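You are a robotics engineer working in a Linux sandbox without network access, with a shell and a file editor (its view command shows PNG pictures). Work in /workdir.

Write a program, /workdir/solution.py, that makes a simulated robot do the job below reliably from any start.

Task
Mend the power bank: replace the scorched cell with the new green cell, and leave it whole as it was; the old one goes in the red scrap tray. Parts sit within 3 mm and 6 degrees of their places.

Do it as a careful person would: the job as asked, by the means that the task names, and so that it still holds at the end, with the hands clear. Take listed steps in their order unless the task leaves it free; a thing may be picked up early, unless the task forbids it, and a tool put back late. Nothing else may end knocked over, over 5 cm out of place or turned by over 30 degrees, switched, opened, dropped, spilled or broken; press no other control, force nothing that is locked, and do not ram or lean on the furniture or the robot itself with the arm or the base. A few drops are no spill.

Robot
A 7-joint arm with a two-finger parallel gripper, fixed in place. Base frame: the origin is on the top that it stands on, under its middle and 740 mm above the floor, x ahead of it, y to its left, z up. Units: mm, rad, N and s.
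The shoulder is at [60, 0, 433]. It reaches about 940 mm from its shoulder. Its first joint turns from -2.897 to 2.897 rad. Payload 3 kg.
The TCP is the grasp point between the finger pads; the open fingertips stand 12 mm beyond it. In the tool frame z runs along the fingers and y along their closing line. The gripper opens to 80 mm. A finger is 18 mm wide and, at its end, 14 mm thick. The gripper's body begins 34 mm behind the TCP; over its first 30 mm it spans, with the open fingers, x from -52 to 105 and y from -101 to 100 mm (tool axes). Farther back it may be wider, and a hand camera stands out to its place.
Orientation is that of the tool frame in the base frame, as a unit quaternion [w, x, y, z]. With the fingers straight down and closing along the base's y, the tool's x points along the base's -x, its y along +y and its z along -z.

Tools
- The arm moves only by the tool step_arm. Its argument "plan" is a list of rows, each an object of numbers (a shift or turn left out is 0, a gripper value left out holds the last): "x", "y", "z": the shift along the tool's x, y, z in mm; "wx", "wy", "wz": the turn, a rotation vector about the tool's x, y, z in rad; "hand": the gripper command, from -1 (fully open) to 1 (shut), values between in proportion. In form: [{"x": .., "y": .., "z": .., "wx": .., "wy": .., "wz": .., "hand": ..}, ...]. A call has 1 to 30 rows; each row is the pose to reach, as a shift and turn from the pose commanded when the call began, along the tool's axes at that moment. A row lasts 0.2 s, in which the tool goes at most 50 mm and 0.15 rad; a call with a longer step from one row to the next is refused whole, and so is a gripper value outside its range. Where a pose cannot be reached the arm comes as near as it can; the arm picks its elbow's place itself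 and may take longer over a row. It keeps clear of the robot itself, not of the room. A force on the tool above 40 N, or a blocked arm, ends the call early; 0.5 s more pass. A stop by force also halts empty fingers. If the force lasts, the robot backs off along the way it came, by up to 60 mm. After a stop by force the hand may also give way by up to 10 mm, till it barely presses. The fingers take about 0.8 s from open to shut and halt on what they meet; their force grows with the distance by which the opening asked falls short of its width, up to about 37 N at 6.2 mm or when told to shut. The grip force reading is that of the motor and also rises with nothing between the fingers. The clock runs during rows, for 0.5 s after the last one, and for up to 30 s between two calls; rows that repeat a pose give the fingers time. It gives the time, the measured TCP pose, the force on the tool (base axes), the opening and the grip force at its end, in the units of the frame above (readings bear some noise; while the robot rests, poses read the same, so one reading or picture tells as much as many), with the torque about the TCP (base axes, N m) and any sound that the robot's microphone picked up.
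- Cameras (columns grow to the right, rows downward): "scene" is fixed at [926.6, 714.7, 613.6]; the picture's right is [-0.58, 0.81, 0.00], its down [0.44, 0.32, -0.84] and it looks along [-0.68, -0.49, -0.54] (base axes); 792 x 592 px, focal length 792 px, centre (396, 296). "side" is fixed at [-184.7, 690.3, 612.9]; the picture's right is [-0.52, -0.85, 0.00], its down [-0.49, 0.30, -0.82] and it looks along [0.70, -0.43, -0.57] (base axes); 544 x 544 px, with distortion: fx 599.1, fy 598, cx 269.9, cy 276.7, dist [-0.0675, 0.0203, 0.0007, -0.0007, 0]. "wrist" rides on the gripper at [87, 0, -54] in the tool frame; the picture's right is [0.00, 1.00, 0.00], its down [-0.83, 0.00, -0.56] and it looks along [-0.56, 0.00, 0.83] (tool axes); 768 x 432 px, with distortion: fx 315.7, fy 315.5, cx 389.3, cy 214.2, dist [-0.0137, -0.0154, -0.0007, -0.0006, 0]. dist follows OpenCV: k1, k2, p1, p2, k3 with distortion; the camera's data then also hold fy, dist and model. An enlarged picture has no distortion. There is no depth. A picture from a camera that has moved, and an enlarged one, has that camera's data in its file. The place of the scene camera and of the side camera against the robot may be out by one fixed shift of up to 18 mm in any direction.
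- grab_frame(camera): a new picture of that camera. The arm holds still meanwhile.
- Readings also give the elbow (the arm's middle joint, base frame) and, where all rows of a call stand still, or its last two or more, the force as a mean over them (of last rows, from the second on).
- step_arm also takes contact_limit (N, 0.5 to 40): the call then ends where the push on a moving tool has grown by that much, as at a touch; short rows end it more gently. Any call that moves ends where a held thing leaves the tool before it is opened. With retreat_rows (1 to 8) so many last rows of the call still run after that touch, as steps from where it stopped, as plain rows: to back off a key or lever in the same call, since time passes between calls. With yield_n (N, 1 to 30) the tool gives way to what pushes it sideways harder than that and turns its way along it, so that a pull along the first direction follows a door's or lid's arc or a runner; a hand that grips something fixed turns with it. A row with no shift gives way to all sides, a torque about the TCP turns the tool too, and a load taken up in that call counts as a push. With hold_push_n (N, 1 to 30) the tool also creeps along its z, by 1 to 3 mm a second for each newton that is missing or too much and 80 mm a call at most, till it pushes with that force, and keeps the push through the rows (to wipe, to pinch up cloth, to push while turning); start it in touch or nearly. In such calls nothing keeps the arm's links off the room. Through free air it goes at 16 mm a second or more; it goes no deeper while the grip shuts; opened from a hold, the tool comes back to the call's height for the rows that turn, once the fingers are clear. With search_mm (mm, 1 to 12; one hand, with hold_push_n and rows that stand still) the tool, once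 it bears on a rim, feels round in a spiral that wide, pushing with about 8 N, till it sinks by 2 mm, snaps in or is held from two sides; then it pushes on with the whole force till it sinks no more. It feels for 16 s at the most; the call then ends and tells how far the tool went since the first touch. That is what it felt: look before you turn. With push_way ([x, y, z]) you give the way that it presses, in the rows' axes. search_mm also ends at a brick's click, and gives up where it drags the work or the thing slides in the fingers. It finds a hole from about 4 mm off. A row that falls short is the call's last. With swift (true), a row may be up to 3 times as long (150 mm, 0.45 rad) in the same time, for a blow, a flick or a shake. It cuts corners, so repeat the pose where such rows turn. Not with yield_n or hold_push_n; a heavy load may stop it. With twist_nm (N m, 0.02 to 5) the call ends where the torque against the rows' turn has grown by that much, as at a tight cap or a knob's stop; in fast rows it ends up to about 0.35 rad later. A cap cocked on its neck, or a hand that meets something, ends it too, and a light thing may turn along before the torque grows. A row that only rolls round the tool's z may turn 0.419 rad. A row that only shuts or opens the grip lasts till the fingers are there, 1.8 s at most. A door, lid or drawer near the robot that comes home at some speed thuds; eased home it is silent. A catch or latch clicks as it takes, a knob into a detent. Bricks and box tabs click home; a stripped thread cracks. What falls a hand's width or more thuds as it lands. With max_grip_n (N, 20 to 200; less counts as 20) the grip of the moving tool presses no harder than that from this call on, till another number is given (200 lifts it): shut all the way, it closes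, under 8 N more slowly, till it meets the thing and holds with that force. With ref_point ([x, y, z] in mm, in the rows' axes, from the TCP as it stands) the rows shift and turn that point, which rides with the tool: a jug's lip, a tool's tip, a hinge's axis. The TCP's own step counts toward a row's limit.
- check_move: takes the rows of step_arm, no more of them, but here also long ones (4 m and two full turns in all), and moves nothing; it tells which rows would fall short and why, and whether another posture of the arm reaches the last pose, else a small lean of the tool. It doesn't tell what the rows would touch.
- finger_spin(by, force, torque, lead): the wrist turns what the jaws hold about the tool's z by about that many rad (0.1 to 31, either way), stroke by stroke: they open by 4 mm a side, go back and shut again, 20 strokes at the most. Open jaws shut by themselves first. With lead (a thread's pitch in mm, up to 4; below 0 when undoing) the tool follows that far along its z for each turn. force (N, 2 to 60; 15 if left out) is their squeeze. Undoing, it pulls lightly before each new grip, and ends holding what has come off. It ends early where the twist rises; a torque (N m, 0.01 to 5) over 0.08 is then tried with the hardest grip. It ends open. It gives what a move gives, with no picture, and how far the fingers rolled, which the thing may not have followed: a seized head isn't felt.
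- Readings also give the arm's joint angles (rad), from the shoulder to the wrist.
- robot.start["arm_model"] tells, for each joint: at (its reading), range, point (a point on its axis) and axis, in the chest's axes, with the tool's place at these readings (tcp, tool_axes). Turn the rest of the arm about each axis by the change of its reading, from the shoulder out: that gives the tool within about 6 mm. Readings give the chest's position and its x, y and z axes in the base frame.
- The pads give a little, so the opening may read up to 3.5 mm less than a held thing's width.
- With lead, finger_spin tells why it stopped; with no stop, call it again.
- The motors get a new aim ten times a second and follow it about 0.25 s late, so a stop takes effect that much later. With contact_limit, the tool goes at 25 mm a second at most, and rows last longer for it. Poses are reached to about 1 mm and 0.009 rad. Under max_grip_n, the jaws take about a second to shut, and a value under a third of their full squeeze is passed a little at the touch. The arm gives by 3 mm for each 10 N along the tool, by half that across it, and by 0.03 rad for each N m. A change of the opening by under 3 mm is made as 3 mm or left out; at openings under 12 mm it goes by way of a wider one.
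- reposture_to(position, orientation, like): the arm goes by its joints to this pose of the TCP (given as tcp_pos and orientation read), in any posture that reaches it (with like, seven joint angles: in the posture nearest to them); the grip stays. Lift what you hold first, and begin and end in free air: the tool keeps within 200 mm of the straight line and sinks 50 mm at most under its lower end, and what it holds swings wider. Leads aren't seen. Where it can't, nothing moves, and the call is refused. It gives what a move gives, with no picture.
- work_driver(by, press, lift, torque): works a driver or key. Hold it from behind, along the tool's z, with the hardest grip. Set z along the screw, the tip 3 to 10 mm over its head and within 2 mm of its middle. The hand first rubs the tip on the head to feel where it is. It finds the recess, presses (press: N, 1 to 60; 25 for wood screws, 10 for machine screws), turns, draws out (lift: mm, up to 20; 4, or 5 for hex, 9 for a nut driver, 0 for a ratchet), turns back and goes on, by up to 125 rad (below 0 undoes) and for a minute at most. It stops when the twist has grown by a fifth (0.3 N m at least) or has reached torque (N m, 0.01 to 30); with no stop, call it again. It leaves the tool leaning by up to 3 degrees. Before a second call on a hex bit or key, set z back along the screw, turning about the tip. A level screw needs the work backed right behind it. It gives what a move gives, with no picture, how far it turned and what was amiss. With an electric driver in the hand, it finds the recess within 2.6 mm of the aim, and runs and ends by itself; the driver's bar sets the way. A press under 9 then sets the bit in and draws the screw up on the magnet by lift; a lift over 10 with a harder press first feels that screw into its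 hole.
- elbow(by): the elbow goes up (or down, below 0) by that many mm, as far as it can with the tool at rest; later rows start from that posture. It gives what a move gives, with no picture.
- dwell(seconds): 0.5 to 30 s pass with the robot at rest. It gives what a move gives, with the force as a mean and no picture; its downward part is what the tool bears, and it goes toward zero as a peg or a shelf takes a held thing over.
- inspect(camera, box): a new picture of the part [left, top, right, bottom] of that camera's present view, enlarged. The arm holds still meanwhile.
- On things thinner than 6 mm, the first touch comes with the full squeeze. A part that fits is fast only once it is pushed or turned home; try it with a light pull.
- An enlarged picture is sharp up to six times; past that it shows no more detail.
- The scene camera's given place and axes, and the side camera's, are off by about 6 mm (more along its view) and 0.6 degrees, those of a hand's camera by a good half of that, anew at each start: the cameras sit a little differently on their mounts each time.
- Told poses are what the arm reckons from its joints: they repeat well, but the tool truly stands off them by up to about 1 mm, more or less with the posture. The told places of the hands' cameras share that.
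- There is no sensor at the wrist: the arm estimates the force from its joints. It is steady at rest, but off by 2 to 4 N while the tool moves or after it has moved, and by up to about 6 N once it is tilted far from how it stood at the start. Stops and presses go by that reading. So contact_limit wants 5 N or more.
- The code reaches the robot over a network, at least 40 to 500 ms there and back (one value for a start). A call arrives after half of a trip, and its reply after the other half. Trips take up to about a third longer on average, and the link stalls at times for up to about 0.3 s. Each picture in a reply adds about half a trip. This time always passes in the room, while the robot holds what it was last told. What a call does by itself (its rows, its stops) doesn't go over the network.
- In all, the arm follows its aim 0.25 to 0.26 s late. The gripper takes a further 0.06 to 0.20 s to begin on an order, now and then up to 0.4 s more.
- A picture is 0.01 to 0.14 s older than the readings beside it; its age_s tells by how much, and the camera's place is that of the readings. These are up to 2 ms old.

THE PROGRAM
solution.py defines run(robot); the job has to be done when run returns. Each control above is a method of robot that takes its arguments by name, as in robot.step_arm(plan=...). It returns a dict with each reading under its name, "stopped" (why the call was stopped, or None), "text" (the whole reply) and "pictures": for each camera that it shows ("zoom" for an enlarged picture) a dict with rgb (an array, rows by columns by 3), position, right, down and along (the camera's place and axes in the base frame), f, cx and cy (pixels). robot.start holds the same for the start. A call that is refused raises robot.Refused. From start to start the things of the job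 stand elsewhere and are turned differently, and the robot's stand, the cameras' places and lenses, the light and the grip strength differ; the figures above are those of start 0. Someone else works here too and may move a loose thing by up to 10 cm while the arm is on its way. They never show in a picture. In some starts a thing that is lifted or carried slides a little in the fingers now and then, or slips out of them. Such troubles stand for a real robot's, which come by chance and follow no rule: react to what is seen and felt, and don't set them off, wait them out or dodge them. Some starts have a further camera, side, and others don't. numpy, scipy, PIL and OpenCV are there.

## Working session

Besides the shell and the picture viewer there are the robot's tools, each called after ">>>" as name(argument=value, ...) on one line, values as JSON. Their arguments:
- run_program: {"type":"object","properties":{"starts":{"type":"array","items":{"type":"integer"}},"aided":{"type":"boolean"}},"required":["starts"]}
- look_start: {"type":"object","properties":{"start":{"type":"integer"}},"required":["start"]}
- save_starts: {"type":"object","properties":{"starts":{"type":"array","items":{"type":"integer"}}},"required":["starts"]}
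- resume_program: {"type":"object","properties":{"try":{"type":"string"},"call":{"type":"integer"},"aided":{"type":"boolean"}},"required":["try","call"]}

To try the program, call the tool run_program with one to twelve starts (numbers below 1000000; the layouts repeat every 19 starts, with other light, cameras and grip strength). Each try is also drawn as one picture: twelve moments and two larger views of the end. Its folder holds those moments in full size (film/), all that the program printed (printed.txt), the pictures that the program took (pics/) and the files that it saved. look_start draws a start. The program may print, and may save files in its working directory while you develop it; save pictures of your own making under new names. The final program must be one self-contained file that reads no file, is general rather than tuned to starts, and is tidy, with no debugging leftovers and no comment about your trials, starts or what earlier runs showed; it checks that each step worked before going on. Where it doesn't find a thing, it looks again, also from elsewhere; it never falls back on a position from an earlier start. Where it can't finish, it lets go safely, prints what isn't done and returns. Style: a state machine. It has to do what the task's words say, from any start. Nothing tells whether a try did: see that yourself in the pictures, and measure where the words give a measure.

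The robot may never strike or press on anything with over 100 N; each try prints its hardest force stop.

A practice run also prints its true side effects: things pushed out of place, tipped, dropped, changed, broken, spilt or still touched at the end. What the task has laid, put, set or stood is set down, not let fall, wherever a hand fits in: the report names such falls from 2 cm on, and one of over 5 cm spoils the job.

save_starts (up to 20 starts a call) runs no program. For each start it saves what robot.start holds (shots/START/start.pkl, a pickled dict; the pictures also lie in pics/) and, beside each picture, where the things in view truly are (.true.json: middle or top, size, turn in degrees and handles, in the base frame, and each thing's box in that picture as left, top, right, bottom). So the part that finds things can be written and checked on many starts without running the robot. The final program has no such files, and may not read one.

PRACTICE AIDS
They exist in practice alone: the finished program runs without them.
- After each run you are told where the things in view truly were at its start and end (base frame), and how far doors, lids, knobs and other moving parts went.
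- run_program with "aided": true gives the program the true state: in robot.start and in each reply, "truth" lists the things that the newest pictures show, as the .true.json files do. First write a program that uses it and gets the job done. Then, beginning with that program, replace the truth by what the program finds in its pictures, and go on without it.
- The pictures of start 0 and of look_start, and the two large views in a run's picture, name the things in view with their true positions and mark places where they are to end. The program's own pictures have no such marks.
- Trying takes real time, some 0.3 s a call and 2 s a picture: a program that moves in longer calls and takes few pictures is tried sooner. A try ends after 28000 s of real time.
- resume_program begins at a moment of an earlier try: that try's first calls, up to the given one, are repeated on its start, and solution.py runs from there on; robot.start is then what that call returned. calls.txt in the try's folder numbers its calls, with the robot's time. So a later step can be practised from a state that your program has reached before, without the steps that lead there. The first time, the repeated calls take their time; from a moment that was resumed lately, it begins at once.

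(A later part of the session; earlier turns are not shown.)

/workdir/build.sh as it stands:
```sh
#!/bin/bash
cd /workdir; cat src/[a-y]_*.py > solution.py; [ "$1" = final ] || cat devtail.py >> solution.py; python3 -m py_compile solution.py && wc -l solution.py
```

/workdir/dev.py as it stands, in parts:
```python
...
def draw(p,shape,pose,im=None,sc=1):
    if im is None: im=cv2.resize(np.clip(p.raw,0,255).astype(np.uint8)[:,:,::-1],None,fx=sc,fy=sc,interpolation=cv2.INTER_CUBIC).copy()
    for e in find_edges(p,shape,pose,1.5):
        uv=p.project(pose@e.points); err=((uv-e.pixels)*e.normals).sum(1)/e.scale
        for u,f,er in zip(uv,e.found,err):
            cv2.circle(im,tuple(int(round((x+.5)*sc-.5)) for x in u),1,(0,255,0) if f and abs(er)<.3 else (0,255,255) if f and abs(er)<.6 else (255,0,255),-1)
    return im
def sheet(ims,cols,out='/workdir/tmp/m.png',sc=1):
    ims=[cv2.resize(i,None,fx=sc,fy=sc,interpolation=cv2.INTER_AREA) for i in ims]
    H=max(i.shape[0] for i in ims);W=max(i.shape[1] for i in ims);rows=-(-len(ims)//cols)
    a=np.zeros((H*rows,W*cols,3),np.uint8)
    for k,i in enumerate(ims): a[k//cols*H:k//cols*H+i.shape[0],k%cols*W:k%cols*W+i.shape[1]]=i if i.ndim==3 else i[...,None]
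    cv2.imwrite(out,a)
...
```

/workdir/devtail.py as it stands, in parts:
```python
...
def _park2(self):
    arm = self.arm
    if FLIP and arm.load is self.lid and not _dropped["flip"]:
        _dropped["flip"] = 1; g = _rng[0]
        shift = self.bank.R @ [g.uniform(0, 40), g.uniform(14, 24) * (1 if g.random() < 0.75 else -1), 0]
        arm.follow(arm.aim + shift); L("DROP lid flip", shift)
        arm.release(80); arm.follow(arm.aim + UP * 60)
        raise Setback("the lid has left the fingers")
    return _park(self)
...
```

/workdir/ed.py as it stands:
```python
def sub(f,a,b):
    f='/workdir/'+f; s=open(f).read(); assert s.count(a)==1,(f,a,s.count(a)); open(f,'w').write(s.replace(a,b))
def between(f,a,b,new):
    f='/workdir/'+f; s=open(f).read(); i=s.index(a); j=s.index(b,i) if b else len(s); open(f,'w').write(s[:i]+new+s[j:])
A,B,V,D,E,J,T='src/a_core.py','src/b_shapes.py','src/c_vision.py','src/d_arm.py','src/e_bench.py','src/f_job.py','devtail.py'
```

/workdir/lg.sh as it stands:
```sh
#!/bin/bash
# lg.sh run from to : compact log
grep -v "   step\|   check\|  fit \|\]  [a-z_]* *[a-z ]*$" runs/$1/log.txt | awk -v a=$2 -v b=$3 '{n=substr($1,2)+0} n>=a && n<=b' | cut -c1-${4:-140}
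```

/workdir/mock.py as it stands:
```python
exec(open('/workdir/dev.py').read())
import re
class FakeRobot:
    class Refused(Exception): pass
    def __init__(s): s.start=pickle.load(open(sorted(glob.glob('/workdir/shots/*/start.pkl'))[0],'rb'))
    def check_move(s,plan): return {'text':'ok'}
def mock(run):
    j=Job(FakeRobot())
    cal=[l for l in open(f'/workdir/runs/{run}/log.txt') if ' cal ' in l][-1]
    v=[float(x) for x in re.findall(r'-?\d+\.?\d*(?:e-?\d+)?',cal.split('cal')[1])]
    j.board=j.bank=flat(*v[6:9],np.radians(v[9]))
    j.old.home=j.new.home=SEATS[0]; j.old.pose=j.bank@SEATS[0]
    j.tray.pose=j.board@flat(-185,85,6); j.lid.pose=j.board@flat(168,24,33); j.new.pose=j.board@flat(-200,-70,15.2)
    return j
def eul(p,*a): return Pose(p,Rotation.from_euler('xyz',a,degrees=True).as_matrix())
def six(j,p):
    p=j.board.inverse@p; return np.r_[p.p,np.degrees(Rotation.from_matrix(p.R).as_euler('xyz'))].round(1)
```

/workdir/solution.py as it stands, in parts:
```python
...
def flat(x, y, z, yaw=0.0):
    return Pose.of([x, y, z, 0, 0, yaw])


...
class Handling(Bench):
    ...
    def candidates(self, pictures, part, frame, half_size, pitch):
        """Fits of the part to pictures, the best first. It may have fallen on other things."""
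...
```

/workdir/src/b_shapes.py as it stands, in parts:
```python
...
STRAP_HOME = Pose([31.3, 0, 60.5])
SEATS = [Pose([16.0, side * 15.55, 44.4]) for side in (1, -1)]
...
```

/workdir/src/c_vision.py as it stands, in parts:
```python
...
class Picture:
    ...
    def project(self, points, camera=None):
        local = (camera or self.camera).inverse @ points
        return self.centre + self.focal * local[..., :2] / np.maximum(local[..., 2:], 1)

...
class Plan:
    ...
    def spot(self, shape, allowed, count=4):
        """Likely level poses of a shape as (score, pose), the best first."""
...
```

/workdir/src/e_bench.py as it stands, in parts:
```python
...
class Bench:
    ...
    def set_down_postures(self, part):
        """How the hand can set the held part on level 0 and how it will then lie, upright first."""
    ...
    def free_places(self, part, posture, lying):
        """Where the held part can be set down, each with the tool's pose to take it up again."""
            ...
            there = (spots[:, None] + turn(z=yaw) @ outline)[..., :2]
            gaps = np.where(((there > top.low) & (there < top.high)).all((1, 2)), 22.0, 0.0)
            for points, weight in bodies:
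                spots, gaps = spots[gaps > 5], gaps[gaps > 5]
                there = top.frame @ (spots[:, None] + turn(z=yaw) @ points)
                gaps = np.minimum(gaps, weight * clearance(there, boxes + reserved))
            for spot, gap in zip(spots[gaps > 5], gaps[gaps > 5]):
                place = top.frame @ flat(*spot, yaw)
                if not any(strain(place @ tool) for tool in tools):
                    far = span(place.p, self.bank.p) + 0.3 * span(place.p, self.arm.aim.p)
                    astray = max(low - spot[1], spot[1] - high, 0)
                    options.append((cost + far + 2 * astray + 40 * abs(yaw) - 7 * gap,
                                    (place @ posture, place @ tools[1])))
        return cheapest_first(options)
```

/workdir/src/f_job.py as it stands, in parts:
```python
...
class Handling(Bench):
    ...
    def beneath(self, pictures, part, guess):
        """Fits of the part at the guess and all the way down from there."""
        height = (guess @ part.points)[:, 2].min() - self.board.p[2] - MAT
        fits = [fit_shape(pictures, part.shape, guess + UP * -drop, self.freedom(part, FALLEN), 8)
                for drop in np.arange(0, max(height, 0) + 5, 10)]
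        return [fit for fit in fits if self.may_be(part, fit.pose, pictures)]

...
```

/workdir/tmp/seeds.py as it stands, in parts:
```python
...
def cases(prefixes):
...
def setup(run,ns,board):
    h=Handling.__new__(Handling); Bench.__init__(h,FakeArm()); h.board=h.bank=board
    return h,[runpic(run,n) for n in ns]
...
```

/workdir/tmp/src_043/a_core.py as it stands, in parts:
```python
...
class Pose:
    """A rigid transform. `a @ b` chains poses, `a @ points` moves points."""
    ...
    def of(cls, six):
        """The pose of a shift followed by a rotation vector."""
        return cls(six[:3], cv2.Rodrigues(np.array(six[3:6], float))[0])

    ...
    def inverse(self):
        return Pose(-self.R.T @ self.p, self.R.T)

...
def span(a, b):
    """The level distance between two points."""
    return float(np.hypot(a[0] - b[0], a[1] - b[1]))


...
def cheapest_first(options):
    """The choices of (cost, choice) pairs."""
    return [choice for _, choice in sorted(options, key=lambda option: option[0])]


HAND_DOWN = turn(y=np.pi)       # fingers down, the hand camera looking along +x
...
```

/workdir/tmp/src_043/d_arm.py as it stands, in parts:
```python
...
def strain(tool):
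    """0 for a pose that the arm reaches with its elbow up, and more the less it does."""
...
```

```bash
cd /workdir && cat > tmp/s3.py <<'E'
exec(open('tmp/seeds.py').read().split("if __name__")[0])
want={('036_start11',95),('042_start21',144),('042_start26',122)}
ims=[]
for run,ns,name,board,guess,truth,old in cases(['036','042']):
    if (run,ns[0]) not in want: continue
    h,views=setup(run,ns,board); part=h.strap; h.old.pose=board@Pose([0,0,999])
    b=max(h.beneath(views,part,guess),key=lambda f:f.support)
    print(run,truth,(board.inverse@np.array(truth[0])).round(0),(board.inverse@b.pose).six,(board.inverse@guess).six)
    for pose in (b.pose,Pose.of(old[2])):
        for v in views:
            im=draw(v,part.shape,pose,sc=4); c=(v.project(pose.p)*4).astype(int)
            im=cv2.copyMakeBorder(im,200,200,200,200,0); ims.append(im[c[1]+50:c[1]+350,c[0]+50:c[0]+350])
sheet(ims,4)
E
python3 tmp/s3.py
```

```text
036_start11 ([478.0, 280.0, 52.0], -179.0, 0) [ 2.  1. 52.] [ 1.632  0.078 59.346  0.003 -0.561  0.01 ] [-4.881 -0.799 71.786  0.015 -1.24   0.004]
042_start21 ([439.0, 355.0, 14.0], 91.0, 0) [13. 73. 15.] [14.486 76.2   23.367 -0.354  0.343  1.548] [13.991 74.528 24.263 -0.11  -0.097  1.572]
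042_start26 ([515.0, -88.0, 14.0], -135.0, 0) [-0. 71. 14.] [ 1.581 73.202 23.619 -0.344  0.339  1.545] [ 1.782 72.174 22.745 -0.057  0.151  1.575]
```

View /workdir/tmp/m.png

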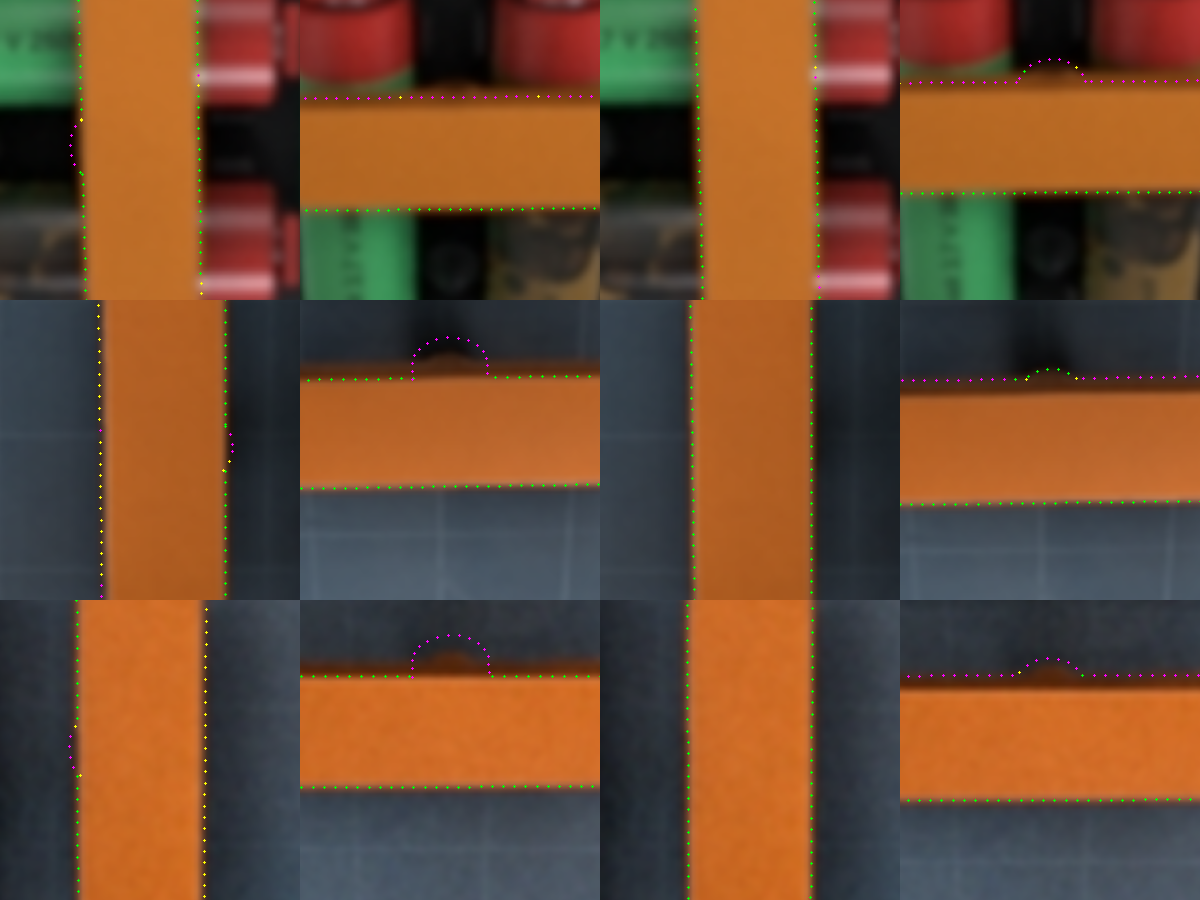

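```bash
cd /workdir && cat > tmp/e.py <<'E'
exec(open('ed.py').read())
between(J,'            fits = (self.beneath(views, part, guess)','            if fit is None or','''            fits = self.candidates(views, part, flat(*guess.p), (130, 130), 1.5)
            if part is self.lid:        # so deep that a search from above mistakes its level
                fits += self.beneath(views, part, guess)
            fit = max(fits, key=lambda fit: fit.support, default=None)
''')
E
python3 tmp/e.py; ./build.sh; echo "FLIP = True; SALT = 3" >> solution.py
```

```text
1824 solution.py
```

>>> run_program(starts=[28,31], aided=true)

```text
start 28: the program ran to its end; ended at 307 s after 284 calls; force stops 0; side effects: none; picture: runs/046_start28/film.png
truly, at the start (base frame, mm): green cell middle [373.0, 320.0, 15.0], turned -88.0 degrees; power bank lid middle [475.0, 280.0, 49.0], turned -180.0 degrees; red scrap tray top [240.0, 288.0, 10.0], turned -87.0 degrees; scrap tray middle [240.0, 288.0, 19.0], turned -87.0 degrees; clamped power bank middle [475.0, 280.0, 29.0], turned -180.0 degrees; blue job board middle [475.0, 265.0, 9.0], turned -180.0 degrees; power bank leaflet middle [446.0, -37.0, 133.0], turned -172.0 degrees
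truly, at the end (base frame, mm): green cell middle [491.0, 295.0, 45.0], turned -180.0 degrees; power bank lid middle [475.0, 280.0, 49.0], turned -180.0 degrees; scorched cell middle [241.0, 287.0, 19.0], turned -87.0 degrees; red scrap tray top [240.0, 288.0, 10.0], turned -87.0 degrees; clamped power bank middle [475.0, 280.0, 29.0], turned -180.0 degrees; blue job board middle [475.0, 265.0, 9.0], turned -180.0 degrees; scrap tray middle [240.0, 288.0, 19.0], turned -87.0 degrees; power bank leaflet middle [446.0, -37.0, 133.0], turned -172.0 degrees
While taking off the lid: the lid has left the fingers.
While putting in the new cell: the new cell has to be gripped anew.
The power bank is mended and the scorched cell is in the scrap tray.

start 31: the program ran to its end; ended at 608 s after 473 calls; force stops 0; side effects: none; picture: runs/046_start31/film.png
truly, at the start (base frame, mm): green cell middle [187.0, 266.0, 15.0], turned -28.0 degrees; power bank lid middle [425.0, 280.0, 49.0], turned -180.0 degrees; red scrap tray top [240.0, 365.0, 10.0], turned -180.0 degrees; clamped power bank middle [425.0, 280.0, 29.0], turned -180.0 degrees; blue job board middle [425.0, 265.0, 9.0], turned -180.0 degrees; power bank leaflet middle [505.0, -23.0, 133.0], turned 175.0 degrees; scrap tray middle [240.0, 365.0, 19.0], turned -180.0 degrees
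truly, at the end (base frame, mm): green cell middle [441.0, 295.0, 45.0], turned -180.0 degrees; power bank lid middle [425.0, 280.0, 49.0], turned 180.0 degrees; scorched cell middle [239.0, 361.0, 19.0], turned 180.0 degrees; red scrap tray top [240.0, 365.0, 10.0], turned -180.0 degrees; clamped power bank middle [425.0, 280.0, 29.0], turned 180.0 degrees; blue job board middle [425.0, 265.0, 9.0], turned -180.0 degrees; scrap tray middle [240.0, 365.0, 19.0], turned -180.0 degrees; power bank leaflet middle [505.0, -23.0, 133.0], turned 175.0 degrees
While taking off the lid: the lid has left the fingers.
While putting in the new cell: the new cell has to be gripped anew.
While putting the lid back: the lid has to be gripped anew.
While putting the lid back: the lid has to be gripped anew.
While putting the lid back: the lid has to be gripped anew.
The power bank is mended and the scorched cell is in the scrap tray.
```

```bash
cd /workdir && for r in 046_start28 046_start31; do echo == $r; grep "TRUTH.*lid" runs/$r/log.txt | sed -E "s/^(\[[0-9]+\]).*'power bank lid': (\([^)]*\)).*/\1 \2/" | tr '\n' ' '; echo; done;  ./lg.sh 046_start31 290 473 | grep -v TRUTH | grep "found lid\|grip\|carry\|hold" | tail -22
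```

```text
== 046_start28
[4] ([475.0, 280.0, 49.0], -180.0, 0) [45] ([475.0, 280.0, 82.0], -180.0, 0) [52] ([497.0, 307.0, 52.0], 170.0, 43) [84] ([497.0, 309.0, 73.0], 170.0, 42) [87] ([643.0, 302.0, 57.0], -180.0, 0) [94] ([644.0, 303.0, 20.0], -180.0, 0) [263] ([643.0, 304.0, 57.0], -180.0, 0) [266] ([475.0, 280.0, 82.0], -180.0, 0) [274] ([475.0, 280.0, 49.0], -180.0, 0) 
== 046_start31
[4] ([425.0, 280.0, 49.0], -180.0, 0) [45] ([425.0, 279.0, 82.0], -180.0, 0) [52] ([450.0, 366.0, 20.0], 180.0, 180) [330] ([449.0, 366.0, 59.0], 180.0, 180) [334] ([579.0, 303.0, 58.0], -90.0, 180) [344] ([581.0, 303.0, 20.0], -90.0, 180) [360] ([580.0, 303.0, 58.0], -89.0, 180) [364] ([568.0, 291.0, 102.0], 163.0, 90) [373] ([567.0, 294.0, 63.0], 166.0, 90) [390] ([565.0, 292.0, 101.0], 41.0, 90) [393] ([606.0, 302.0, 62.0], 135.0, 5) [403] ([605.0, 304.0, 20.0], 136.0, 0) [416] ([606.0, 303.0, 57.0], 136.0, 0) [419] ([424.0, 279.0, 82.0], 180.0, 0) [424] ([425.0, 280.0, 71.0], 180.0, 0) [428] ([426.0, 280.0, 71.0], -180.0, 1) [432] ([424.0, 279.0, 71.0], -180.0, 0) [436] ([425.0, 280.0, 71.0], 180.0, 0) [440] ([425.0, 278.0, 71.0], -180.0, 0) [444] ([424.0, 280.0, 71.0], -180.0, 0) [448] ([425.0, 281.0, 71.0], 180.0, 0) [452] ([425.0, 278.0, 71.0], -180.0, 0) [456] ([426.0, 279.0, 71.0], -180.0, 1) [463] ([425.0, 280.0, 49.0], 180.0, 0) 
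[377]   found lid [132.73, 23.62, 63.04, -90.42, -89.64, 44.61]
[379]   grip [35.   0.  -7.  -2.9 -0.   1.2] [58.6  72.    4.71]
[390]   hold [-30.01   0.28  21.57] [  -0.78  -45.8  -177.97]
[393]   hold [-31.28   0.73  16.73] [   0.59  -39.91 -179.29]
[393]   carry -> True [180.0, 24.0, 38.66, 0.0, -5.73, -45.0]
[399] SETBACK the lid has to be gripped anew
[403]   found lid [180.82, 24.34, 33.1, 0.0, 0.0, -44.22]
[406]   grip [  0.     0.   -10.     0.     3.14   0.  ] [58.6 74.   0. ]
[416]   hold [-0.44 -0.83 -9.87] [ 0.05 -0.14 -0.32]
[419]   hold [ 0.28 -1.19 -9.88] [ 0.18  0.02 -0.28]
[419]   carry -> True [0.28, -0.77, 63.31, 0.02, -0.04, 0.13]
[424]   hold [ 0.53 -1.49 -9.94] [ 0.21 -0.08 -0.29]
[428]   hold [ 0.41 -1.41 -9.58] [ 0.13 -0.03 -0.32]
[432]   hold [ 0.63 -1.36 -9.76] [ 0.24 -0.12 -0.32]
[436]   hold [ 0.3  -0.98 -9.72] [ 0.1  -0.06 -0.28]
[440]   hold [ 0.26 -1.05 -9.83] [ 0.19 -0.01 -0.29]
[444]   hold [ 0.66 -1.25 -9.96] [ 0.26 -0.16 -0.29]
[448]   hold [ 0.23 -1.08 -9.76] [ 0.17 -0.25 -0.23]
[452]   hold [ 0.36 -1.05 -9.68] [ 0.23 -0.28 -0.27]
[456]   hold [  0.3   -1.22 -10.12] [ 0.27 -0.27 -0.24]
[466]   found lid [-0.28, -0.13, 63.31, 0.0, 0.0, -0.03]
[472]   found lid [-0.05, -0.21, 63.31, 0.0, 0.0, -0.0]
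```

```bash
cd /workdir && awk '{n=substr($1,2)+0} n>=34 && n<=47' runs/046_start31/log.txt | grep "hold \|home\|grip \|fit " | cut -c1-130;  awk '{n=substr($1,2)+0} n>=419 && n<=463' runs/046_start31/log.txt | grep "contact_limit\|fit not" | sed -E 's/\["stopped.*//; s/Q \[.*//' | cut -c1-170; grep "  cal " runs/046_start31/log.txt; grep "^\[9[0-9]\].*strap\|TRUTH.*strap" runs/046_start31/log.txt | sed -E "s/^(\[[0-9]+\]).*'cell strap': (\([^)]*\)).*/\1 \2/" | tail -4; grep "TRUTH.*green" runs/046_start31/log.txt | tail -2 | cut -c1-250
```

```text
[34]   grip [  0.     0.   -10.     0.     3.14   0.  ] [58.6 74.   0. ]
[35]   fit white [35] [0.13, 0.2, 63.0, 0.0, 0.0, -0.02] sup 0.95
[42]   fit white [42] [0.41, -0.09, 63.31, 0.02, -0.04, 0.02] sup 0.99
[42]   hold [ -0.02  -1.28 -10.3 ] [-0.02  0.07 -0.14]
[45]   fit white [45] [0.51, -0.36, 95.89, 0.12, 0.03, -0.03] sup 0.91
[45]   hold [ -0.42  -1.04 -10.07] [-0.12  0.14 -0.09]
[46]   fit not blue [46] [0.71, 0.29, 0.0, 0.0, 0.0, 0.0] sup 0.89
[46]   home [-0.44 -0.38 63.31  0.   -0.    0.  ]
[420]   fit not blue [420] [0.53, 0.18, 0.0, 0.0, 0.0, 0.1] sup 0.86
[422]    step 18 {'contact_limit': 7} t 532.5 [424.8, 280.8, 64.0] F [-0.7, -2.3, 0.7] T [0.17, -0.19, -0.05] w 58.6 
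[426]    step 18 {'contact_limit': 7} t 538.5 [426.3, 280.6, 64.6] F [0.4, -2.0, 1.0] T [0.07, -0.07, 0.1] w 58.6 
[430]    step 18 {'contact_limit': 7} t 544.9 [424.6, 279.4, 63.9] F [0.5, -3.1, 0.9] T [0.19, 0.04, -0.11] w 58.6 
[434]    step 18 {'contact_limit': 7} t 550.9 [425.6, 279.9, 64.0] F [0.1, -1.0, -0.3] T [0.04, 0.01, -0.06] w 58.6 
[438]    step 18 {'contact_limit': 7} t 556.9 [425.2, 278.6, 64.2] F [-0.1, -1.4, 1.0] T [0.21, -0.22, 0.02] w 58.6 
[442]    step 18 {'contact_limit': 7} t 562.9 [425.0, 280.6, 64.4] F [-0.4, -1.5, 0.8] T [0.06, -0.11, 0.14] w 58.6 
[446]    step 18 {'contact_limit': 7} t 568.9 [425.3, 281.0, 64.4] F [0.1, -1.2, 0.1] T [0.05, -0.17, 0.04] w 58.6 
[450]    step 18 {'contact_limit': 7} t 574.9 [425.2, 278.4, 64.1] F [-0.1, -1.1, 0.9] T [0.0, -0.01, 0.04] w 58.6 
[454]    step 18 {'contact_limit': 7} t 580.9 [426.4, 279.3, 64.3] F [-0.8, -1.4, 0.9] T [-0.11, -0.29, 0.03] w 58.6 
[458]    step 18 {'contact_limit': 7} t 588.3 [424.8, 279.9, 54.5] F [2.6, -1.1, 1.2] T [0.19, -0.04, 0.0] w 58.6 
[459]    step 15 {'contact_limit': 24} t 591.5 [425.0, 280.1, 53.1] F [3.0, 1.1, 0.3] T [-0.02, -0.05, 0.11] w 58.6 ['heard: snap', "stopped in row 12: the force on the t
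[26]   cal [-0.23  1.72  2.5  -6.73 -4.63  8.45] [424.68 278.71  -0.32] -0.11054386765189232 [0.94 0.94 1.01]
[95] ([569.0, 328.0, 14.0], -179.0, 0)
[296] ([569.0, 328.0, 51.0], -180.0, 1)
[299] ([456.0, 279.0, 72.0], -180.0, 0)
[307] ([456.0, 280.0, 53.0], 180.0, 0)
[278]    TRUTH {'green cell': ([442.0, 295.0, 45.0], -180.0, 15)}
[463]    TRUTH {'green cell': ([441.0, 295.0, 45.0], -180.0, 15), 'power bank lid': ([425.0, 280.0, 49.0], 180.0, 0), 'clamped power bank': ([425.0, 280.0, 29.0], 180.0, 0)}
```

```bash
cd /workdir && for r in runs/03[4-9]_* runs/04*; do awk '/FIT_LID/{f=1} f&&/step 18 \{.contact_limit.: 7/{n++} END{print n+0}' $r/log.txt 2>/dev/null; done | sort -n | uniq -c | tr '\n' ';'; echo; for r in runs/03[4-9]_* runs/04*; do awk '/FIT_STRAP/{f=1} /FIT_LID/{f=0} f&&/step 10 \{.contact_limit.: 7/{n++} END{print n+0}' $r/log.txt 2>/dev/null; done | sort -n | uniq -c | tr '\n' ';'
```

```text
      9 0;     50 1;      9 2;     10 3;     10 4;      2 5;      2 6;      1 7;      2 10;      1 13;      1 35;      1 70;
      7 0;     88 1;      3 3;
```

```bash
cd /workdir && sed -i 's/g.uniform(14, 24) \* (1 if/g.uniform(20, 30) * (1 if/; s/arm.follow(arm.aim + shift); L("DROP lid flip"/arm.follow(arm.aim.at_height(max(arm.aim.p[2], 86))); arm.follow(arm.aim + shift); L("DROP lid flip"/' devtail.py && ./build.sh && echo "FLIP = True; SALT = 5" >> solution.py
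```

```text
1824 solution.py
```

>>> run_program(starts=[19,21,22,24,25,26,29,34], aided=true)

```text
start 19: the program ran to its end; ended at 269 s after 253 calls; force stops 0; side effects: none; picture: runs/047_start19/film.png
truly, at the start (base frame, mm): green cell middle [235.0, 282.0, 15.0], turned 173.0 degrees; power bank lid middle [475.0, 280.0, 49.0], turned -180.0 degrees; red scrap tray top [290.0, 365.0, 10.0], turned -180.0 degrees; power bank leaflet middle [397.0, -27.0, 133.0], turned 171.0 degrees; clamped power bank middle [475.0, 280.0, 29.0], turned -180.0 degrees; blue job board middle [475.0, 265.0, 9.0], turned -180.0 degrees
truly, at the end (base frame, mm): green cell middle [491.0, 295.0, 45.0], turned 180.0 degrees; power bank lid middle [475.0, 280.0, 49.0], turned 180.0 degrees; scorched cell middle [289.0, 363.0, 19.0], turned 180.0 degrees; red scrap tray top [290.0, 365.0, 10.0], turned -180.0 degrees; clamped power bank middle [475.0, 280.0, 29.0], turned 180.0 degrees; blue job board middle [475.0, 265.0, 9.0], turned 180.0 degrees; scrap tray middle [290.0, 365.0, 19.0], turned -180.0 degrees; power bank leaflet middle [397.0, -27.0, 133.0], turned 171.0 degrees
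While taking off the lid: the lid has left the fingers.
The power bank is mended and the scorched cell is in the scrap tray.

start 21: the program ran to its end; ended at 440 s after 348 calls; force stops 0; side effects: none; picture: runs/047_start21/film.png
truly, at the start (base frame, mm): green cell middle [214.0, 267.0, 15.0], turned -85.0 degrees; power bank lid middle [425.0, 280.0, 49.0], turned -180.0 degrees; red scrap tray top [240.0, 365.0, 10.0], turned -180.0 degrees; clamped power bank middle [425.0, 280.0, 29.0], turned -180.0 degrees; blue job board middle [425.0, 265.0, 9.0], turned -180.0 degrees; power bank leaflet middle [401.0, -27.0, 133.0], turned 172.0 degrees; scrap tray middle [240.0, 365.0, 19.0], turned -180.0 degrees
truly, at the end (base frame, mm): green cell middle [441.0, 295.0, 45.0], turned 180.0 degrees; power bank lid middle [425.0, 280.0, 49.0], turned 180.0 degrees; scorched cell middle [241.0, 363.0, 19.0], turned -180.0 degrees; red scrap tray top [240.0, 365.0, 10.0], turned -180.0 degrees; clamped power bank middle [425.0, 280.0, 29.0], turned 180.0 degrees; blue job board middle [425.0, 265.0, 9.0], turned -180.0 degrees; scrap tray middle [240.0, 365.0, 19.0], turned -180.0 degrees; power bank leaflet middle [401.0, -27.0, 133.0], turned 172.0 degrees
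While taking off the lid: the lid has left the fingers.
While taking off the lid: the lid has left the fingers.
While putting the lid back: the lid has to be gripped anew.
While putting the lid back: the lid has to be gripped anew.
The power bank is mended and the scorched cell is in the scrap tray.

start 22: the program ran to its end; ended at 432 s after 364 calls; force stops 0; side effects: none; picture: runs/047_start22/film.png
truly, at the start (base frame, mm): green cell middle [580.0, 143.0, 15.0], turned 89.0 degrees; power bank lid middle [475.0, 180.0, 49.0], turned -180.0 degrees; red scrap tray top [290.0, 265.0, 10.0], turned -180.0 degrees; scrap tray middle [290.0, 265.0, 19.0], turned -180.0 degrees; clamped power bank middle [475.0, 180.0, 29.0], turned -180.0 degrees; blue job board middle [475.0, 165.0, 9.0], turned -180.0 degrees
truly, at the end (base frame, mm): green cell middle [491.0, 195.0, 45.0], turned -180.0 degrees; power bank lid middle [475.0, 180.0, 49.0], turned 180.0 degrees; scorched cell middle [291.0, 262.0, 19.0], turned 180.0 degrees; red scrap tray top [290.0, 265.0, 10.0], turned -180.0 degrees; clamped power bank middle [475.0, 180.0, 29.0], turned 180.0 degrees; blue job board middle [475.0, 165.0, 9.0], turned -180.0 degrees; scrap tray middle [290.0, 265.0, 19.0], turned -180.0 degrees; power bank leaflet middle [499.0, -126.0, 133.0], turned 174.0 degrees
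While measuring the power bank: the views of the bank don't agree.
While taking off the lid: the lid has left the fingers.
While putting in the new cell: the new cell has to be gripped anew.
While putting the lid back: the lid has to be gripped anew.
While putting the lid back: the lid has to be gripped anew.
While putting the lid back: the lid has to be gripped anew.
The power bank is mended and the scorched cell is in the scrap tray.

start 24: the program ran to its end; ended at 292 s after 215 calls; force stops 0; side effects: none; picture: runs/047_start24/film.png
truly, at the start (base frame, mm): green cell middle [241.0, 280.0, 15.0], turned 134.0 degrees; power bank lid middle [475.0, 280.0, 49.0], turned -180.0 degrees; red scrap tray top [290.0, 365.0, 10.0], turned -180.0 degrees; power bank leaflet middle [585.0, -38.0, 133.0], turned 172.0 degrees
truly, at the end (base frame, mm): green cell middle [491.0, 264.0, 45.0], turned -180.0 degrees; green cell middle [491.0, 295.0, 45.0], turned 180.0 degrees; cell strap middle [506.0, 280.0, 53.0], turned -180.0 degrees; power bank lid middle [494.0, 369.0, 20.0], turned 175.0 degrees; scorched cell middle [290.0, 362.0, 19.0], turned -180.0 degrees; red scrap tray top [290.0, 365.0, 10.0], turned 180.0 degrees; clamped power bank middle [475.0, 280.0, 29.0], turned -180.0 degrees; blue job board middle [475.0, 265.0, 9.0], turned 180.0 degrees; scrap tray middle [290.0, 365.0, 19.0], turned 180.0 degrees; power bank leaflet middle [585.0, -38.0, 133.0], turned 172.0 degrees
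While taking off the lid: the lid has left the fingers.
While putting the lid back: there is no place for the lid.
While putting the lid back: there is no place for the lid.
While putting the lid back: there is no place for the lid.
While putting the lid back: there is no place for the lid.
While putting the lid back: there is no place for the lid.
While putting the lid back: there is no place for the lid.
While putting the lid back: there is no place for the lid.
While putting the lid back: there is no place for the lid.
While putting the lid back: there is no place for the lid.
While putting the lid back: there is no place for the lid.
While putting the lid back: there is no place for the lid.
While putting the lid back: there is no place for the lid.
While putting the lid back: there is no place for the lid.
While putting the lid back: there is no place for the lid.
Not done: putting the lid back; checking the result

start 25: the program ran to its end; ended at 335 s after 298 calls; force stops 0; side effects: none; picture: runs/047_start25/film.png
truly, at the start (base frame, mm): green cell middle [278.0, 209.0, 15.0], turned 162.0 degrees; power bank lid middle [475.0, 280.0, 49.0], turned -180.0 degrees; red scrap tray top [290.0, 365.0, 10.0], turned -180.0 degrees; clamped power bank middle [475.0, 280.0, 29.0], turned -180.0 degrees; blue job board middle [475.0, 265.0, 9.0], turned -180.0 degrees; scrap tray middle [290.0, 365.0, 19.0], turned -180.0 degrees
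truly, at the end (base frame, mm): green cell middle [491.0, 265.0, 45.0], turned -180.0 degrees; green cell middle [491.0, 295.0, 45.0], turned -180.0 degrees; cell strap middle [506.0, 280.0, 53.0], turned 180.0 degrees; power bank lid middle [500.0, 373.0, 20.0], turned 178.0 degrees; scorched cell middle [290.0, 363.0, 19.0], turned 180.0 degrees; red scrap tray top [290.0, 365.0, 10.0], turned 180.0 degrees; clamped power bank middle [475.0, 280.0, 29.0], turned -180.0 degrees; blue job board middle [475.0, 265.0, 9.0], turned -180.0 degrees; scrap tray middle [290.0, 365.0, 19.0], turned 180.0 degrees; power bank leaflet middle [515.0, -20.0, 133.0], turned -180.0 degrees
While taking off the lid: the lid has left the fingers.
While putting in the new cell: the new cell has to be gripped anew.
While putting the strap back: the strap is not where it was expected.
While putting the strap back: the strap has to be gripped anew.
While putting the lid back: there is no place for the lid.
While putting the lid back: there is no place for the lid.
While putting the lid back: there is no place for the lid.
While putting the lid back: there is no place for the lid.
While putting the lid back: there is no place for the lid.
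While putting the lid back: there is no place for the lid.
While putting the lid back: there is no place for the lid.
While putting the lid back: there is no place for the lid.
While putting the lid back: there is no place for the lid.
While putting the lid back: there is no place for the lid.
While putting the lid back: there is no place for the lid.
While putting the lid back: there is no place for the lid.
While putting the lid back: there is no place for the lid.
While putting the lid back: there is no place for the lid.
Not done: putting the lid back; checking the result

start 26: the program ran to its end; ended at 348 s after 311 calls; force stops 0; side effects: none; picture: runs/047_start26/film.png
truly, at the start (base frame, mm): green cell middle [253.0, -23.0, 15.0], turned 83.0 degrees; power bank lid middle [463.0, -138.0, 49.0], turned 135.0 degrees; red scrap tray top [392.0, 53.0, 10.0], turned 135.0 degrees; clamped power bank middle [463.0, -138.0, 29.0], turned 135.0 degrees; blue job board middle [453.0, -148.0, 9.0], turned 135.0 degrees; power bank leaflet middle [199.0, -325.0, 133.0], turned 139.0 degrees; scrap tray middle [392.0, 53.0, 19.0], turned 135.0 degrees
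truly, at the end (base frame, mm): green cell middle [486.0, -138.0, 45.0], turned 135.0 degrees; power bank lid middle [463.0, -138.0, 49.0], turned 135.0 degrees; scorched cell middle [394.0, 53.0, 19.0], turned 135.0 degrees; red scrap tray top [392.0, 53.0, 10.0], turned 135.0 degrees; clamped power bank middle [463.0, -138.0, 29.0], turned 135.0 degrees; blue job board middle [453.0, -148.0, 9.0], turned 135.0 degrees; scrap tray middle [392.0, 53.0, 19.0], turned 135.0 degrees; power bank leaflet middle [199.0, -325.0, 133.0], turned 139.0 degrees
While taking off the lid: the lid has left the fingers.
While putting the lid back: the lid has to be gripped anew.
While putting the lid back: the lid has to be gripped anew.
While putting the lid back: the lid has to be gripped anew.
The power bank is mended and the scorched cell is in the scrap tray.

start 29: the program ran to its end; ended at 408 s after 293 calls; force stops 0; side effects: none; picture: runs/047_start29/film.png
truly, at the start (base frame, mm): green cell middle [247.0, 254.0, 15.0], turned 16.0 degrees; power bank lid middle [475.0, 280.0, 49.0], turned -180.0 degrees; red scrap tray top [290.0, 365.0, 10.0], turned -180.0 degrees; clamped power bank middle [475.0, 280.0, 29.0], turned -180.0 degrees; scrap tray middle [290.0, 365.0, 19.0], turned -180.0 degrees; blue job board middle [475.0, 265.0, 9.0], turned -180.0 degrees
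truly, at the end (base frame, mm): green cell middle [491.0, 264.0, 45.0], turned 180.0 degrees; green cell middle [490.0, 295.0, 45.0], turned 180.0 degrees; cell strap middle [506.0, 280.0, 53.0], turned 180.0 degrees; power bank lid middle [428.0, 167.0, 20.0], turned 176.0 degrees; scorched cell middle [288.0, 343.0, 19.0], turned 180.0 degrees; red scrap tray top [290.0, 365.0, 10.0], turned 180.0 degrees; clamped power bank middle [475.0, 280.0, 29.0], turned -180.0 degrees; blue job board middle [475.0, 265.0, 9.0], turned 180.0 degrees; power bank leaflet middle [539.0, -22.0, 133.0], turned -175.0 degrees; scrap tray middle [290.0, 365.0, 19.0], turned 180.0 degrees
While taking off the lid: the lid has left the fingers.
While putting the lid back: the lid has to be gripped anew.
While putting the lid back: something is in the way of the lid.
While putting the lid back: the lid has left the fingers.
While putting the lid back: there is no place for the lid.
While putting the lid back: there is no place for the lid.
While putting the lid back: there is no place for the lid.
While putting the lid back: there is no place for the lid.
While putting the lid back: there is no place for the lid.
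While putting the lid back: there is no place for the lid.
While putting the lid back: there is no place for the lid.
While putting the lid back: there is no place for the lid.
While putting the lid back: there is no place for the lid.
While putting the lid back: there is no place for the lid.
While putting the lid back: there is no place for the lid.
Not done: putting the lid back; checking the result

start 34: the program ran to its end; ended at 306 s after 217 calls; force stops 0; side effects: none; picture: runs/047_start34/film.png
truly, at the start (base frame, mm): green cell middle [250.0, 243.0, 17.0], turned -25.0 degrees; power bank lid middle [475.0, 280.0, 49.0], turned -180.0 degrees; red scrap tray top [290.0, 365.0, 10.0], turned -180.0 degrees; clamped power bank middle [475.0, 280.0, 29.0], turned -180.0 degrees; blue job board middle [475.0, 265.0, 9.0], turned -180.0 degrees; scrap tray middle [290.0, 365.0, 19.0], turned -180.0 degrees; power bank leaflet middle [378.0, -24.0, 133.0], turned 174.0 degrees
truly, at the end (base frame, mm): green cell middle [491.0, 264.0, 45.0], turned -180.0 degrees; green cell middle [491.0, 295.0, 45.0], turned -180.0 degrees; cell strap middle [506.0, 280.0, 53.0], turned -180.0 degrees; power bank lid middle [488.0, 373.0, 20.0], turned 176.0 degrees; scorched cell middle [289.0, 362.0, 19.0], turned 180.0 degrees; red scrap tray top [290.0, 365.0, 10.0], turned 180.0 degrees; clamped power bank middle [475.0, 280.0, 29.0], turned -180.0 degrees; blue job board middle [475.0, 265.0, 9.0], turned 180.0 degrees; scrap tray middle [290.0, 365.0, 19.0], turned 180.0 degrees; power bank leaflet middle [378.0, -24.0, 133.0], turned 174.0 degrees
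While taking off the lid: the lid has left the fingers.
While putting the lid back: there is no place for the lid.
While putting the lid back: there is no place for the lid.
While putting the lid back: there is no place for the lid.
While putting the lid back: there is no place for the lid.
While putting the lid back: there is no place for the lid.
While putting the lid back: there is no place for the lid.
While putting the lid back: there is no place for the lid.
While putting the lid back: there is no place for the lid.
While putting the lid back: there is no place for the lid.
While putting the lid back: there is no place for the lid.
While putting the lid back: there is no place for the lid.
While putting the lid back: there is no place for the lid.
While putting the lid back: there is no place for the lid.
While putting the lid back: there is no place for the lid.
Not done: putting the lid back; checking the result
```

```bash
cd /workdir && for r in 24 25 34 29; do echo == $r; n=$(grep -m1 "no place" runs/047_start$r/log.txt | sed -E 's/^\[([0-9]+)\].*/\1/'); awk -v b=$n '{n=substr($1,2)+0} n>=b-16 && n<=b' runs/047_start$r/log.txt | grep -v "   step\|  fit \|\]  [a-z_]* *[a-z ]*$\|TRUTH" | cut -c1-170 | head -7; done; ./lg.sh 047_start29 200 290 | grep -v TRUTH | head -24; cat tmp/pk.py
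```

```text
== 24
[196]   found lid [20.34, 89.41, 5.92, 179.8, -0.09, -5.38]
[198]   grip [  0.     0.   -28.1   -0.    -0.     3.14] [58.6  74.   21.38]
[208]   hold [-0.13  0.23 30.17] [-179.78   -0.16   -0.06]
[208] SETBACK there is no place for the lid
== 25
[277]   found lid [25.28, 93.63, 5.17, -179.76, 0.2, -1.88]
[279]   grip [-38.     0.   -28.1   -0.    -0.     3.14] [58.6  65.   23.04]
[289]   hold [-38.62  -0.88  30.14] [-179.76    0.52    0.05]
[289] SETBACK there is no place for the lid
== 34
[199]   found lid [12.76, 92.42, 5.46, -179.9, 0.25, -4.24]
[201]   grip [-38.     0.   -17.1   -0.    -0.     3.14] [58.6  65.   21.66]
[211]   hold [-38.31  -0.37  18.39] [179.9    0.45   0.21]
[211] SETBACK there is no place for the lid
== 29
[271]   found lid [-47.71, -111.82, 6.54, -178.56, -1.16, 176.1]
[274]   grip [ 18.     0.   -28.1   -0.    -0.     3.14] [58.6  74.   21.74]
[284]   hold [18.57  0.21 28.27] [-179.61    0.11   -0.05]
[284] SETBACK there is no place for the lid
[209]   hold [10.42 -0.39 39.25] [179.88 -45.11  -0.07]
[214]   hold [10.14  0.59 38.56] [-179.48  -45.36    0.16]
[214]   carry -> True [132.0, 24.0, 63.0, -45.0, -90.0, 0.0]
[220] SETBACK the lid has to be gripped anew
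[220] FIT_LID
[227]   found lid [132.33, 23.64, 62.47, -41.77, -89.56, -2.11]
[229]   grip [35.   0.  -7.  -2.9 -0.   1.2] [58.6  72.    4.71]
[239]   hold [-27.16  -0.27  20.21] [  0.18 -44.38 179.86]
[242]   hold [-27.38  -0.21  20.35] [  0.25 -44.35 179.85]
[242]   carry -> True [132.0, 12.0, 63.0, -45.0, -90.0, 0.0]
[245] SETBACK something is in the way of the lid
[262]   found scrap tray [-184.89, 84.69, 6.0, 0.0, 0.0, -0.08]
[262] FIT_LID
[264] SETBACK the lid has left the fingers
[264] FIT_LID
[271]   found lid [-47.71, -111.82, 6.54, -178.56, -1.16, 176.1]
[274]   grip [ 18.     0.   -28.1   -0.    -0.     3.14] [58.6  74.   21.74]
[284]   hold [18.57  0.21 28.27] [-179.61    0.11   -0.05]
[284] SETBACK there is no place for the lid
[285] FIT_LID
[285] SETBACK there is no place for the lid
[286] FIT_LID
[286] SETBACK there is no place for the lid
[287] FIT_LID
exec(open('/workdir/mock.py').read())
for run,new,tray in [('040_start2003',(-227,-68,40),(-185,85,0)),('040_start2009',(-240,14,30),(-185,85,0)),('040_start2002',(-230,-67,120),(-185,85,0)),('039_start18',(4,111,109),(-185,85,0)),('040_start2004',(-102,40,92),(-235,8,93)),('040_start2007',(-238,-14,150),(-185,85,0))]:
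    j=mock(run); j.new.pose=j.board@flat(*new[:2],15.2,np.radians(new[2])); j.tray.pose=j.board@flat(*tray[:2],6,np.radians(tray[2]))
    out=[]
    j.strap.pose=j.bank@STRAP_HOME
    for part in (j.lid,j.strap):
        part.pose=j.bank@part.home
        grip=min([g for g in part.grips if g.cost==0],key=lambda g:abs(polar(part.pose@g.pose)[2])); part.grip=grip; part.width=grip.width
        j.arm.load=part; j.arm.hold=grip.pose.inverse; j.arm.aim=part.pose@grip.pose
        pl=j.free_places(part,*next(j.set_down_postures(part))); part.pose=pl[0][0]; out.append(six(j,part.pose)[[0,1,5]].tolist())
    print(run,out)
```

```bash
cd /workdir && awk '{n=substr($1,2)+0} n>=239 && n<=265' runs/047_start29/log.txt | grep "step\|TRUTH\|check" | sed -E 's/\["stopped in row ([0-9]+): the force.*"\]/STOP\1/; s/E \[[^]]*\]//; s/T \[[^]]*\]//' | cut -c1-210 | head -24; cat mock.py
```

```text
[239]    TRUTH {'green cell': ([491.0, 295.0, 45.0], 180.0, 20), 'power bank lid': ([616.0, 294.0, 75.0], 121.0, 87)}
[241]    step 2  t 320.9 [608.5, 288.0, 133.9] F [1.1, 2.0, 1.9]  w 58.2  Q [1.14, 0.822, -0.559, 1.927, -0.78, 0.574, -0.925]  S 0.00
[242]    TRUTH {'power bank lid': ([615.0, 283.0, 75.0], 106.0, 88)}
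[243]    step 2  t 322.6 [608.5, 288.0, 133.9] F [1.0, 2.1, 1.7]  w 58.2  Q [1.14, 0.822, -0.559, 1.927, -0.78, 0.574, -0.925]  S 0.00
[244]    step 7 {'contact_limit': 7} t 324.1 [608.6, 288.6, 123.2] F [0.6, 1.7, 3.3]  w 58.2 STOP4 Q [1.131, 0.848, -0.552, 1.913, -0.78, 0.567, -0.913]  S 0.00
[245]    step 3  t 325.5 [608.6, 286.7, 148.7] F [0.7, 1.7, -0.2]  w 58.2  Q [1.14, 0.785, -0.559, 1.941, -0.787, 0.602, -0.944]  S 0.00
[246]    step 2  t 326.6 [602.7, 292.6, 157.0] F [1.4, 2.0, 1.4]  w 58.2  Q [1.154, 0.761, -0.555, 1.951, -0.785, 0.621, -0.946]  S 0.00
[248]    step 20  t 331.7 [290.9, 364.6, 140.8] F [1.1, 1.6, 8.7]  w 58.2  Q [1.271, 0.349, -0.234, 2.536, -0.456, 0.361, -0.876]  S 0.00
[249]    TRUTH {'green cell': ([490.0, 295.0, 45.0], 180.0, 20), 'power bank lid': ([274.0, 383.0, 87.0], 133.0, 56), 'scorched cell': ([288.0, 390.0, 21.0], 180.0, 132), 'scrap tray': ([290.0, 368.0, 25.0], 18
[250]    TRUTH {'power bank lid': ([273.0, 383.0, 87.0], 133.0, 56), 'scorched cell': ([288.0, 390.0, 21.0], 180.0, 131)}
[252]    step 19  t 337.2 [273.2, 348.7, 134.8] F [0.9, 1.7, 0.0]  w 58.2  Q [1.255, 0.33, -0.19, 2.594, 0.257, 0.339, 0.035]  S 0.00
[253]    TRUTH {'power bank lid': ([297.0, 371.0, 85.0], 44.0, 47), 'scorched cell': ([288.0, 343.0, 19.0], 180.0, 162), 'scrap tray': ([290.0, 365.0, 19.0], 180.0, 0)}
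[255]    step 13  t 341.5 [352.7, 298.6, 246.8] F [-0.7, 2.6, 0.5]  w 58.2  Q [1.196, 0.15, -0.29, 2.388, -0.304, 1.03, -0.449]  S 0.00
[256]    TRUTH {'power bank lid': ([354.0, 310.0, 188.0], 86.0, 70)}
[258]    step 12  t 345.8 [593.1, 297.8, 246.3] F [-0.5, 1.1, 1.3]  w 58.2  Q [0.93, 0.607, -0.363, 1.73, -0.222, 1.138, -0.846]  S 0.00
[259]    TRUTH {'power bank lid': ([594.0, 309.0, 188.0], 87.0, 70)}
[261]    step 17  t 351.2 [281.4, 392.9, 177.9] F [1.4, 1.1, 0.3]  w 58.2  Q [1.314, 0.407, -0.187, 2.222, -0.161, 0.981, -0.323]  S 0.00
[262]    TRUTH {'power bank lid': ([282.0, 404.0, 119.0], 87.0, 70)}
[264]    step 14  t 357.1 [443.3, 233.2, 153.4] F [-0.5, 2.0, 2.0]  w 0.0 ['stopped in row 10: the held thing left the tool; the commanded pose is now the measured one'] Q [1.157, 0.557, -0.419, 2.187, -0.379, 
exec(open('/workdir/dev.py').read())
import re
class FakeRobot:
    class Refused(Exception): pass
    def __init__(s): s.start=pickle.load(open(sorted(glob.glob('/workdir/shots/*/start.pkl'))[0],'rb'))
    def check_move(s,plan): return {'text':'ok'}
def mock(run):
    j=Job(FakeRobot())
    cal=[l for l in open(f'/workdir/runs/{run}/log.txt') if ' cal ' in l][-1]
    v=[float(x) for x in re.findall(r'-?\d+\.?\d*(?:e-?\d+)?',cal.split('cal')[1])]
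    j.board=j.bank=flat(*v[6:9],np.radians(v[9]))
    j.old.home=j.new.home=SEATS[0]; j.old.pose=j.bank@SEATS[0]
    j.tray.pose=j.board@flat(-185,85,6); j.lid.pose=j.board@flat(168,24,33); j.new.pose=j.board@flat(-200,-70,15.2)
    return j
def eul(p,*a): return Pose(p,Rotation.from_euler('xyz',a,degrees=True).as_matrix())
def six(j,p):
    p=j.board.inverse@p; return np.r_[p.p,np.degrees(Rotation.from_matrix(p.R).as_euler('xyz'))].round(1)
```

```bash
cd /workdir && cat > tmp/e.py <<'E'
exec(open('ed.py').read())
between(E,'                if not any(strain(place @ tool) for tool in tools):','        return cheapest_first(options)','''                awkward = sum(strain(place @ tool) for tool in tools)
                far = span(place.p, self.bank.p) + 0.3 * span(place.p, self.arm.aim.p)
                astray = max(low - spot[1], spot[1] - high, 0)
                if awkward < 3:
                    total = cost + far + 2 * astray + 40 * abs(yaw) - 7 * gap + 1000 * awkward ** 0.3
                    options.append((total, (place @ posture, place @ tools[1])))
''')
E
cp src/e_bench.py tmp/e_bench_047.py; python3 tmp/e.py; cat > tmp/fl.py <<'E'
exec(open('/workdir/mock.py').read())
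import os
seen=set()
for run in sorted(os.listdir('runs'))[::-1]:
    if run[:3] not in('040','041','047'): continue
    j=mock(run); key=tuple((j.board.p[:2]/10).round())
    if key in seen: continue
    seen.add(key); lid=j.lid; lid.width=58.6; j.new.pose=j.bank@SEATS[0]; j.old.pose=None; j.strap.pose=j.bank@STRAP_HOME
    lid.grip=lid.grips[0]; j.arm.load=lid; j.arm.aim=j.bank@Pose([0,0,100])@HAND_DOWN
    out=[]
    up=lambda g:(Pose()@g.pose)
    G=lid.grips
    stages=[[g for g in G if g.cost>20][2], *[g for g in G if abs(g.cost-14.137)<.01][:2], *[g for g in G if abs(g.cost-4.712)<.01][:2]]
    for g in stages:
        j.arm.hold=g.pose.inverse; s='-'
        for posture,lying in j.set_down_postures(lid):
            pl=j.free_places(lid,posture,lying)
            if pl:
                s='t%d n%d s%.1f/%.1f'%(round(np.degrees(lying.tilt)),len(pl),strain(pl[0][0]@g.pose),strain(pl[0][1])); break
        out.append(s)
    print(run,j.board.p[:2].round(),round(np.degrees(j.board.yaw)),' | '.join(out))
E
python3 tmp/fl.py
```

```text
047_start34 [474. 278.] 0 t180 n46 s0.0/0.5 | t90 n423 s0.0/0.0 | t90 n391 s0.0/0.0 | t0 n47 s0.5/0.0 | t0 n31 s0.4/0.0
047_start26 [ 465. -139.] -45 t180 n112 s0.0/0.0 | t90 n446 s0.0/0.0 | t90 n422 s0.0/0.0 | t0 n120 s0.0/0.0 | t0 n68 s0.0/0.0
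047_start25 [475. 279.] 0 t180 n47 s0.0/0.5 | t90 n422 s0.0/0.0 | t90 n391 s0.0/0.0 | t0 n48 s0.5/0.0 | t0 n30 s0.5/0.0
047_start22 [474. 180.] 0 t180 n87 s0.0/0.0 | t90 n460 s0.0/0.0 | t90 n432 s0.0/0.0 | t0 n94 s0.0/0.0 | t0 n46 s0.0/0.0
047_start21 [426. 282.] 0 t180 n76 s0.0/0.0 | t90 n436 s0.0/0.0 | t90 n411 s0.0/0.0 | t0 n83 s0.0/0.0 | t0 n63 s0.0/0.0
041_start2018 [ 499. -172.] -45 t180 n72 s0.0/0.0 | t90 n460 s0.0/0.0 | t90 n430 s0.0/0.0 | t0 n72 s0.0/0.0 | t0 n31 s0.0/0.1
041_start2017 [475. 180.] 0 t180 n86 s0.0/0.0 | t90 n460 s0.0/0.0 | t90 n433 s0.0/0.0 | t0 n93 s0.0/0.0 | t0 n45 s0.0/0.0
040_start2009 [229. 375.] -90 t180 n56 s0.0/0.0 | t90 n238 s0.0/0.0 | t90 n246 s0.0/0.0 | t0 n63 s0.0/0.0 | t0 n51 s0.0/0.0
```

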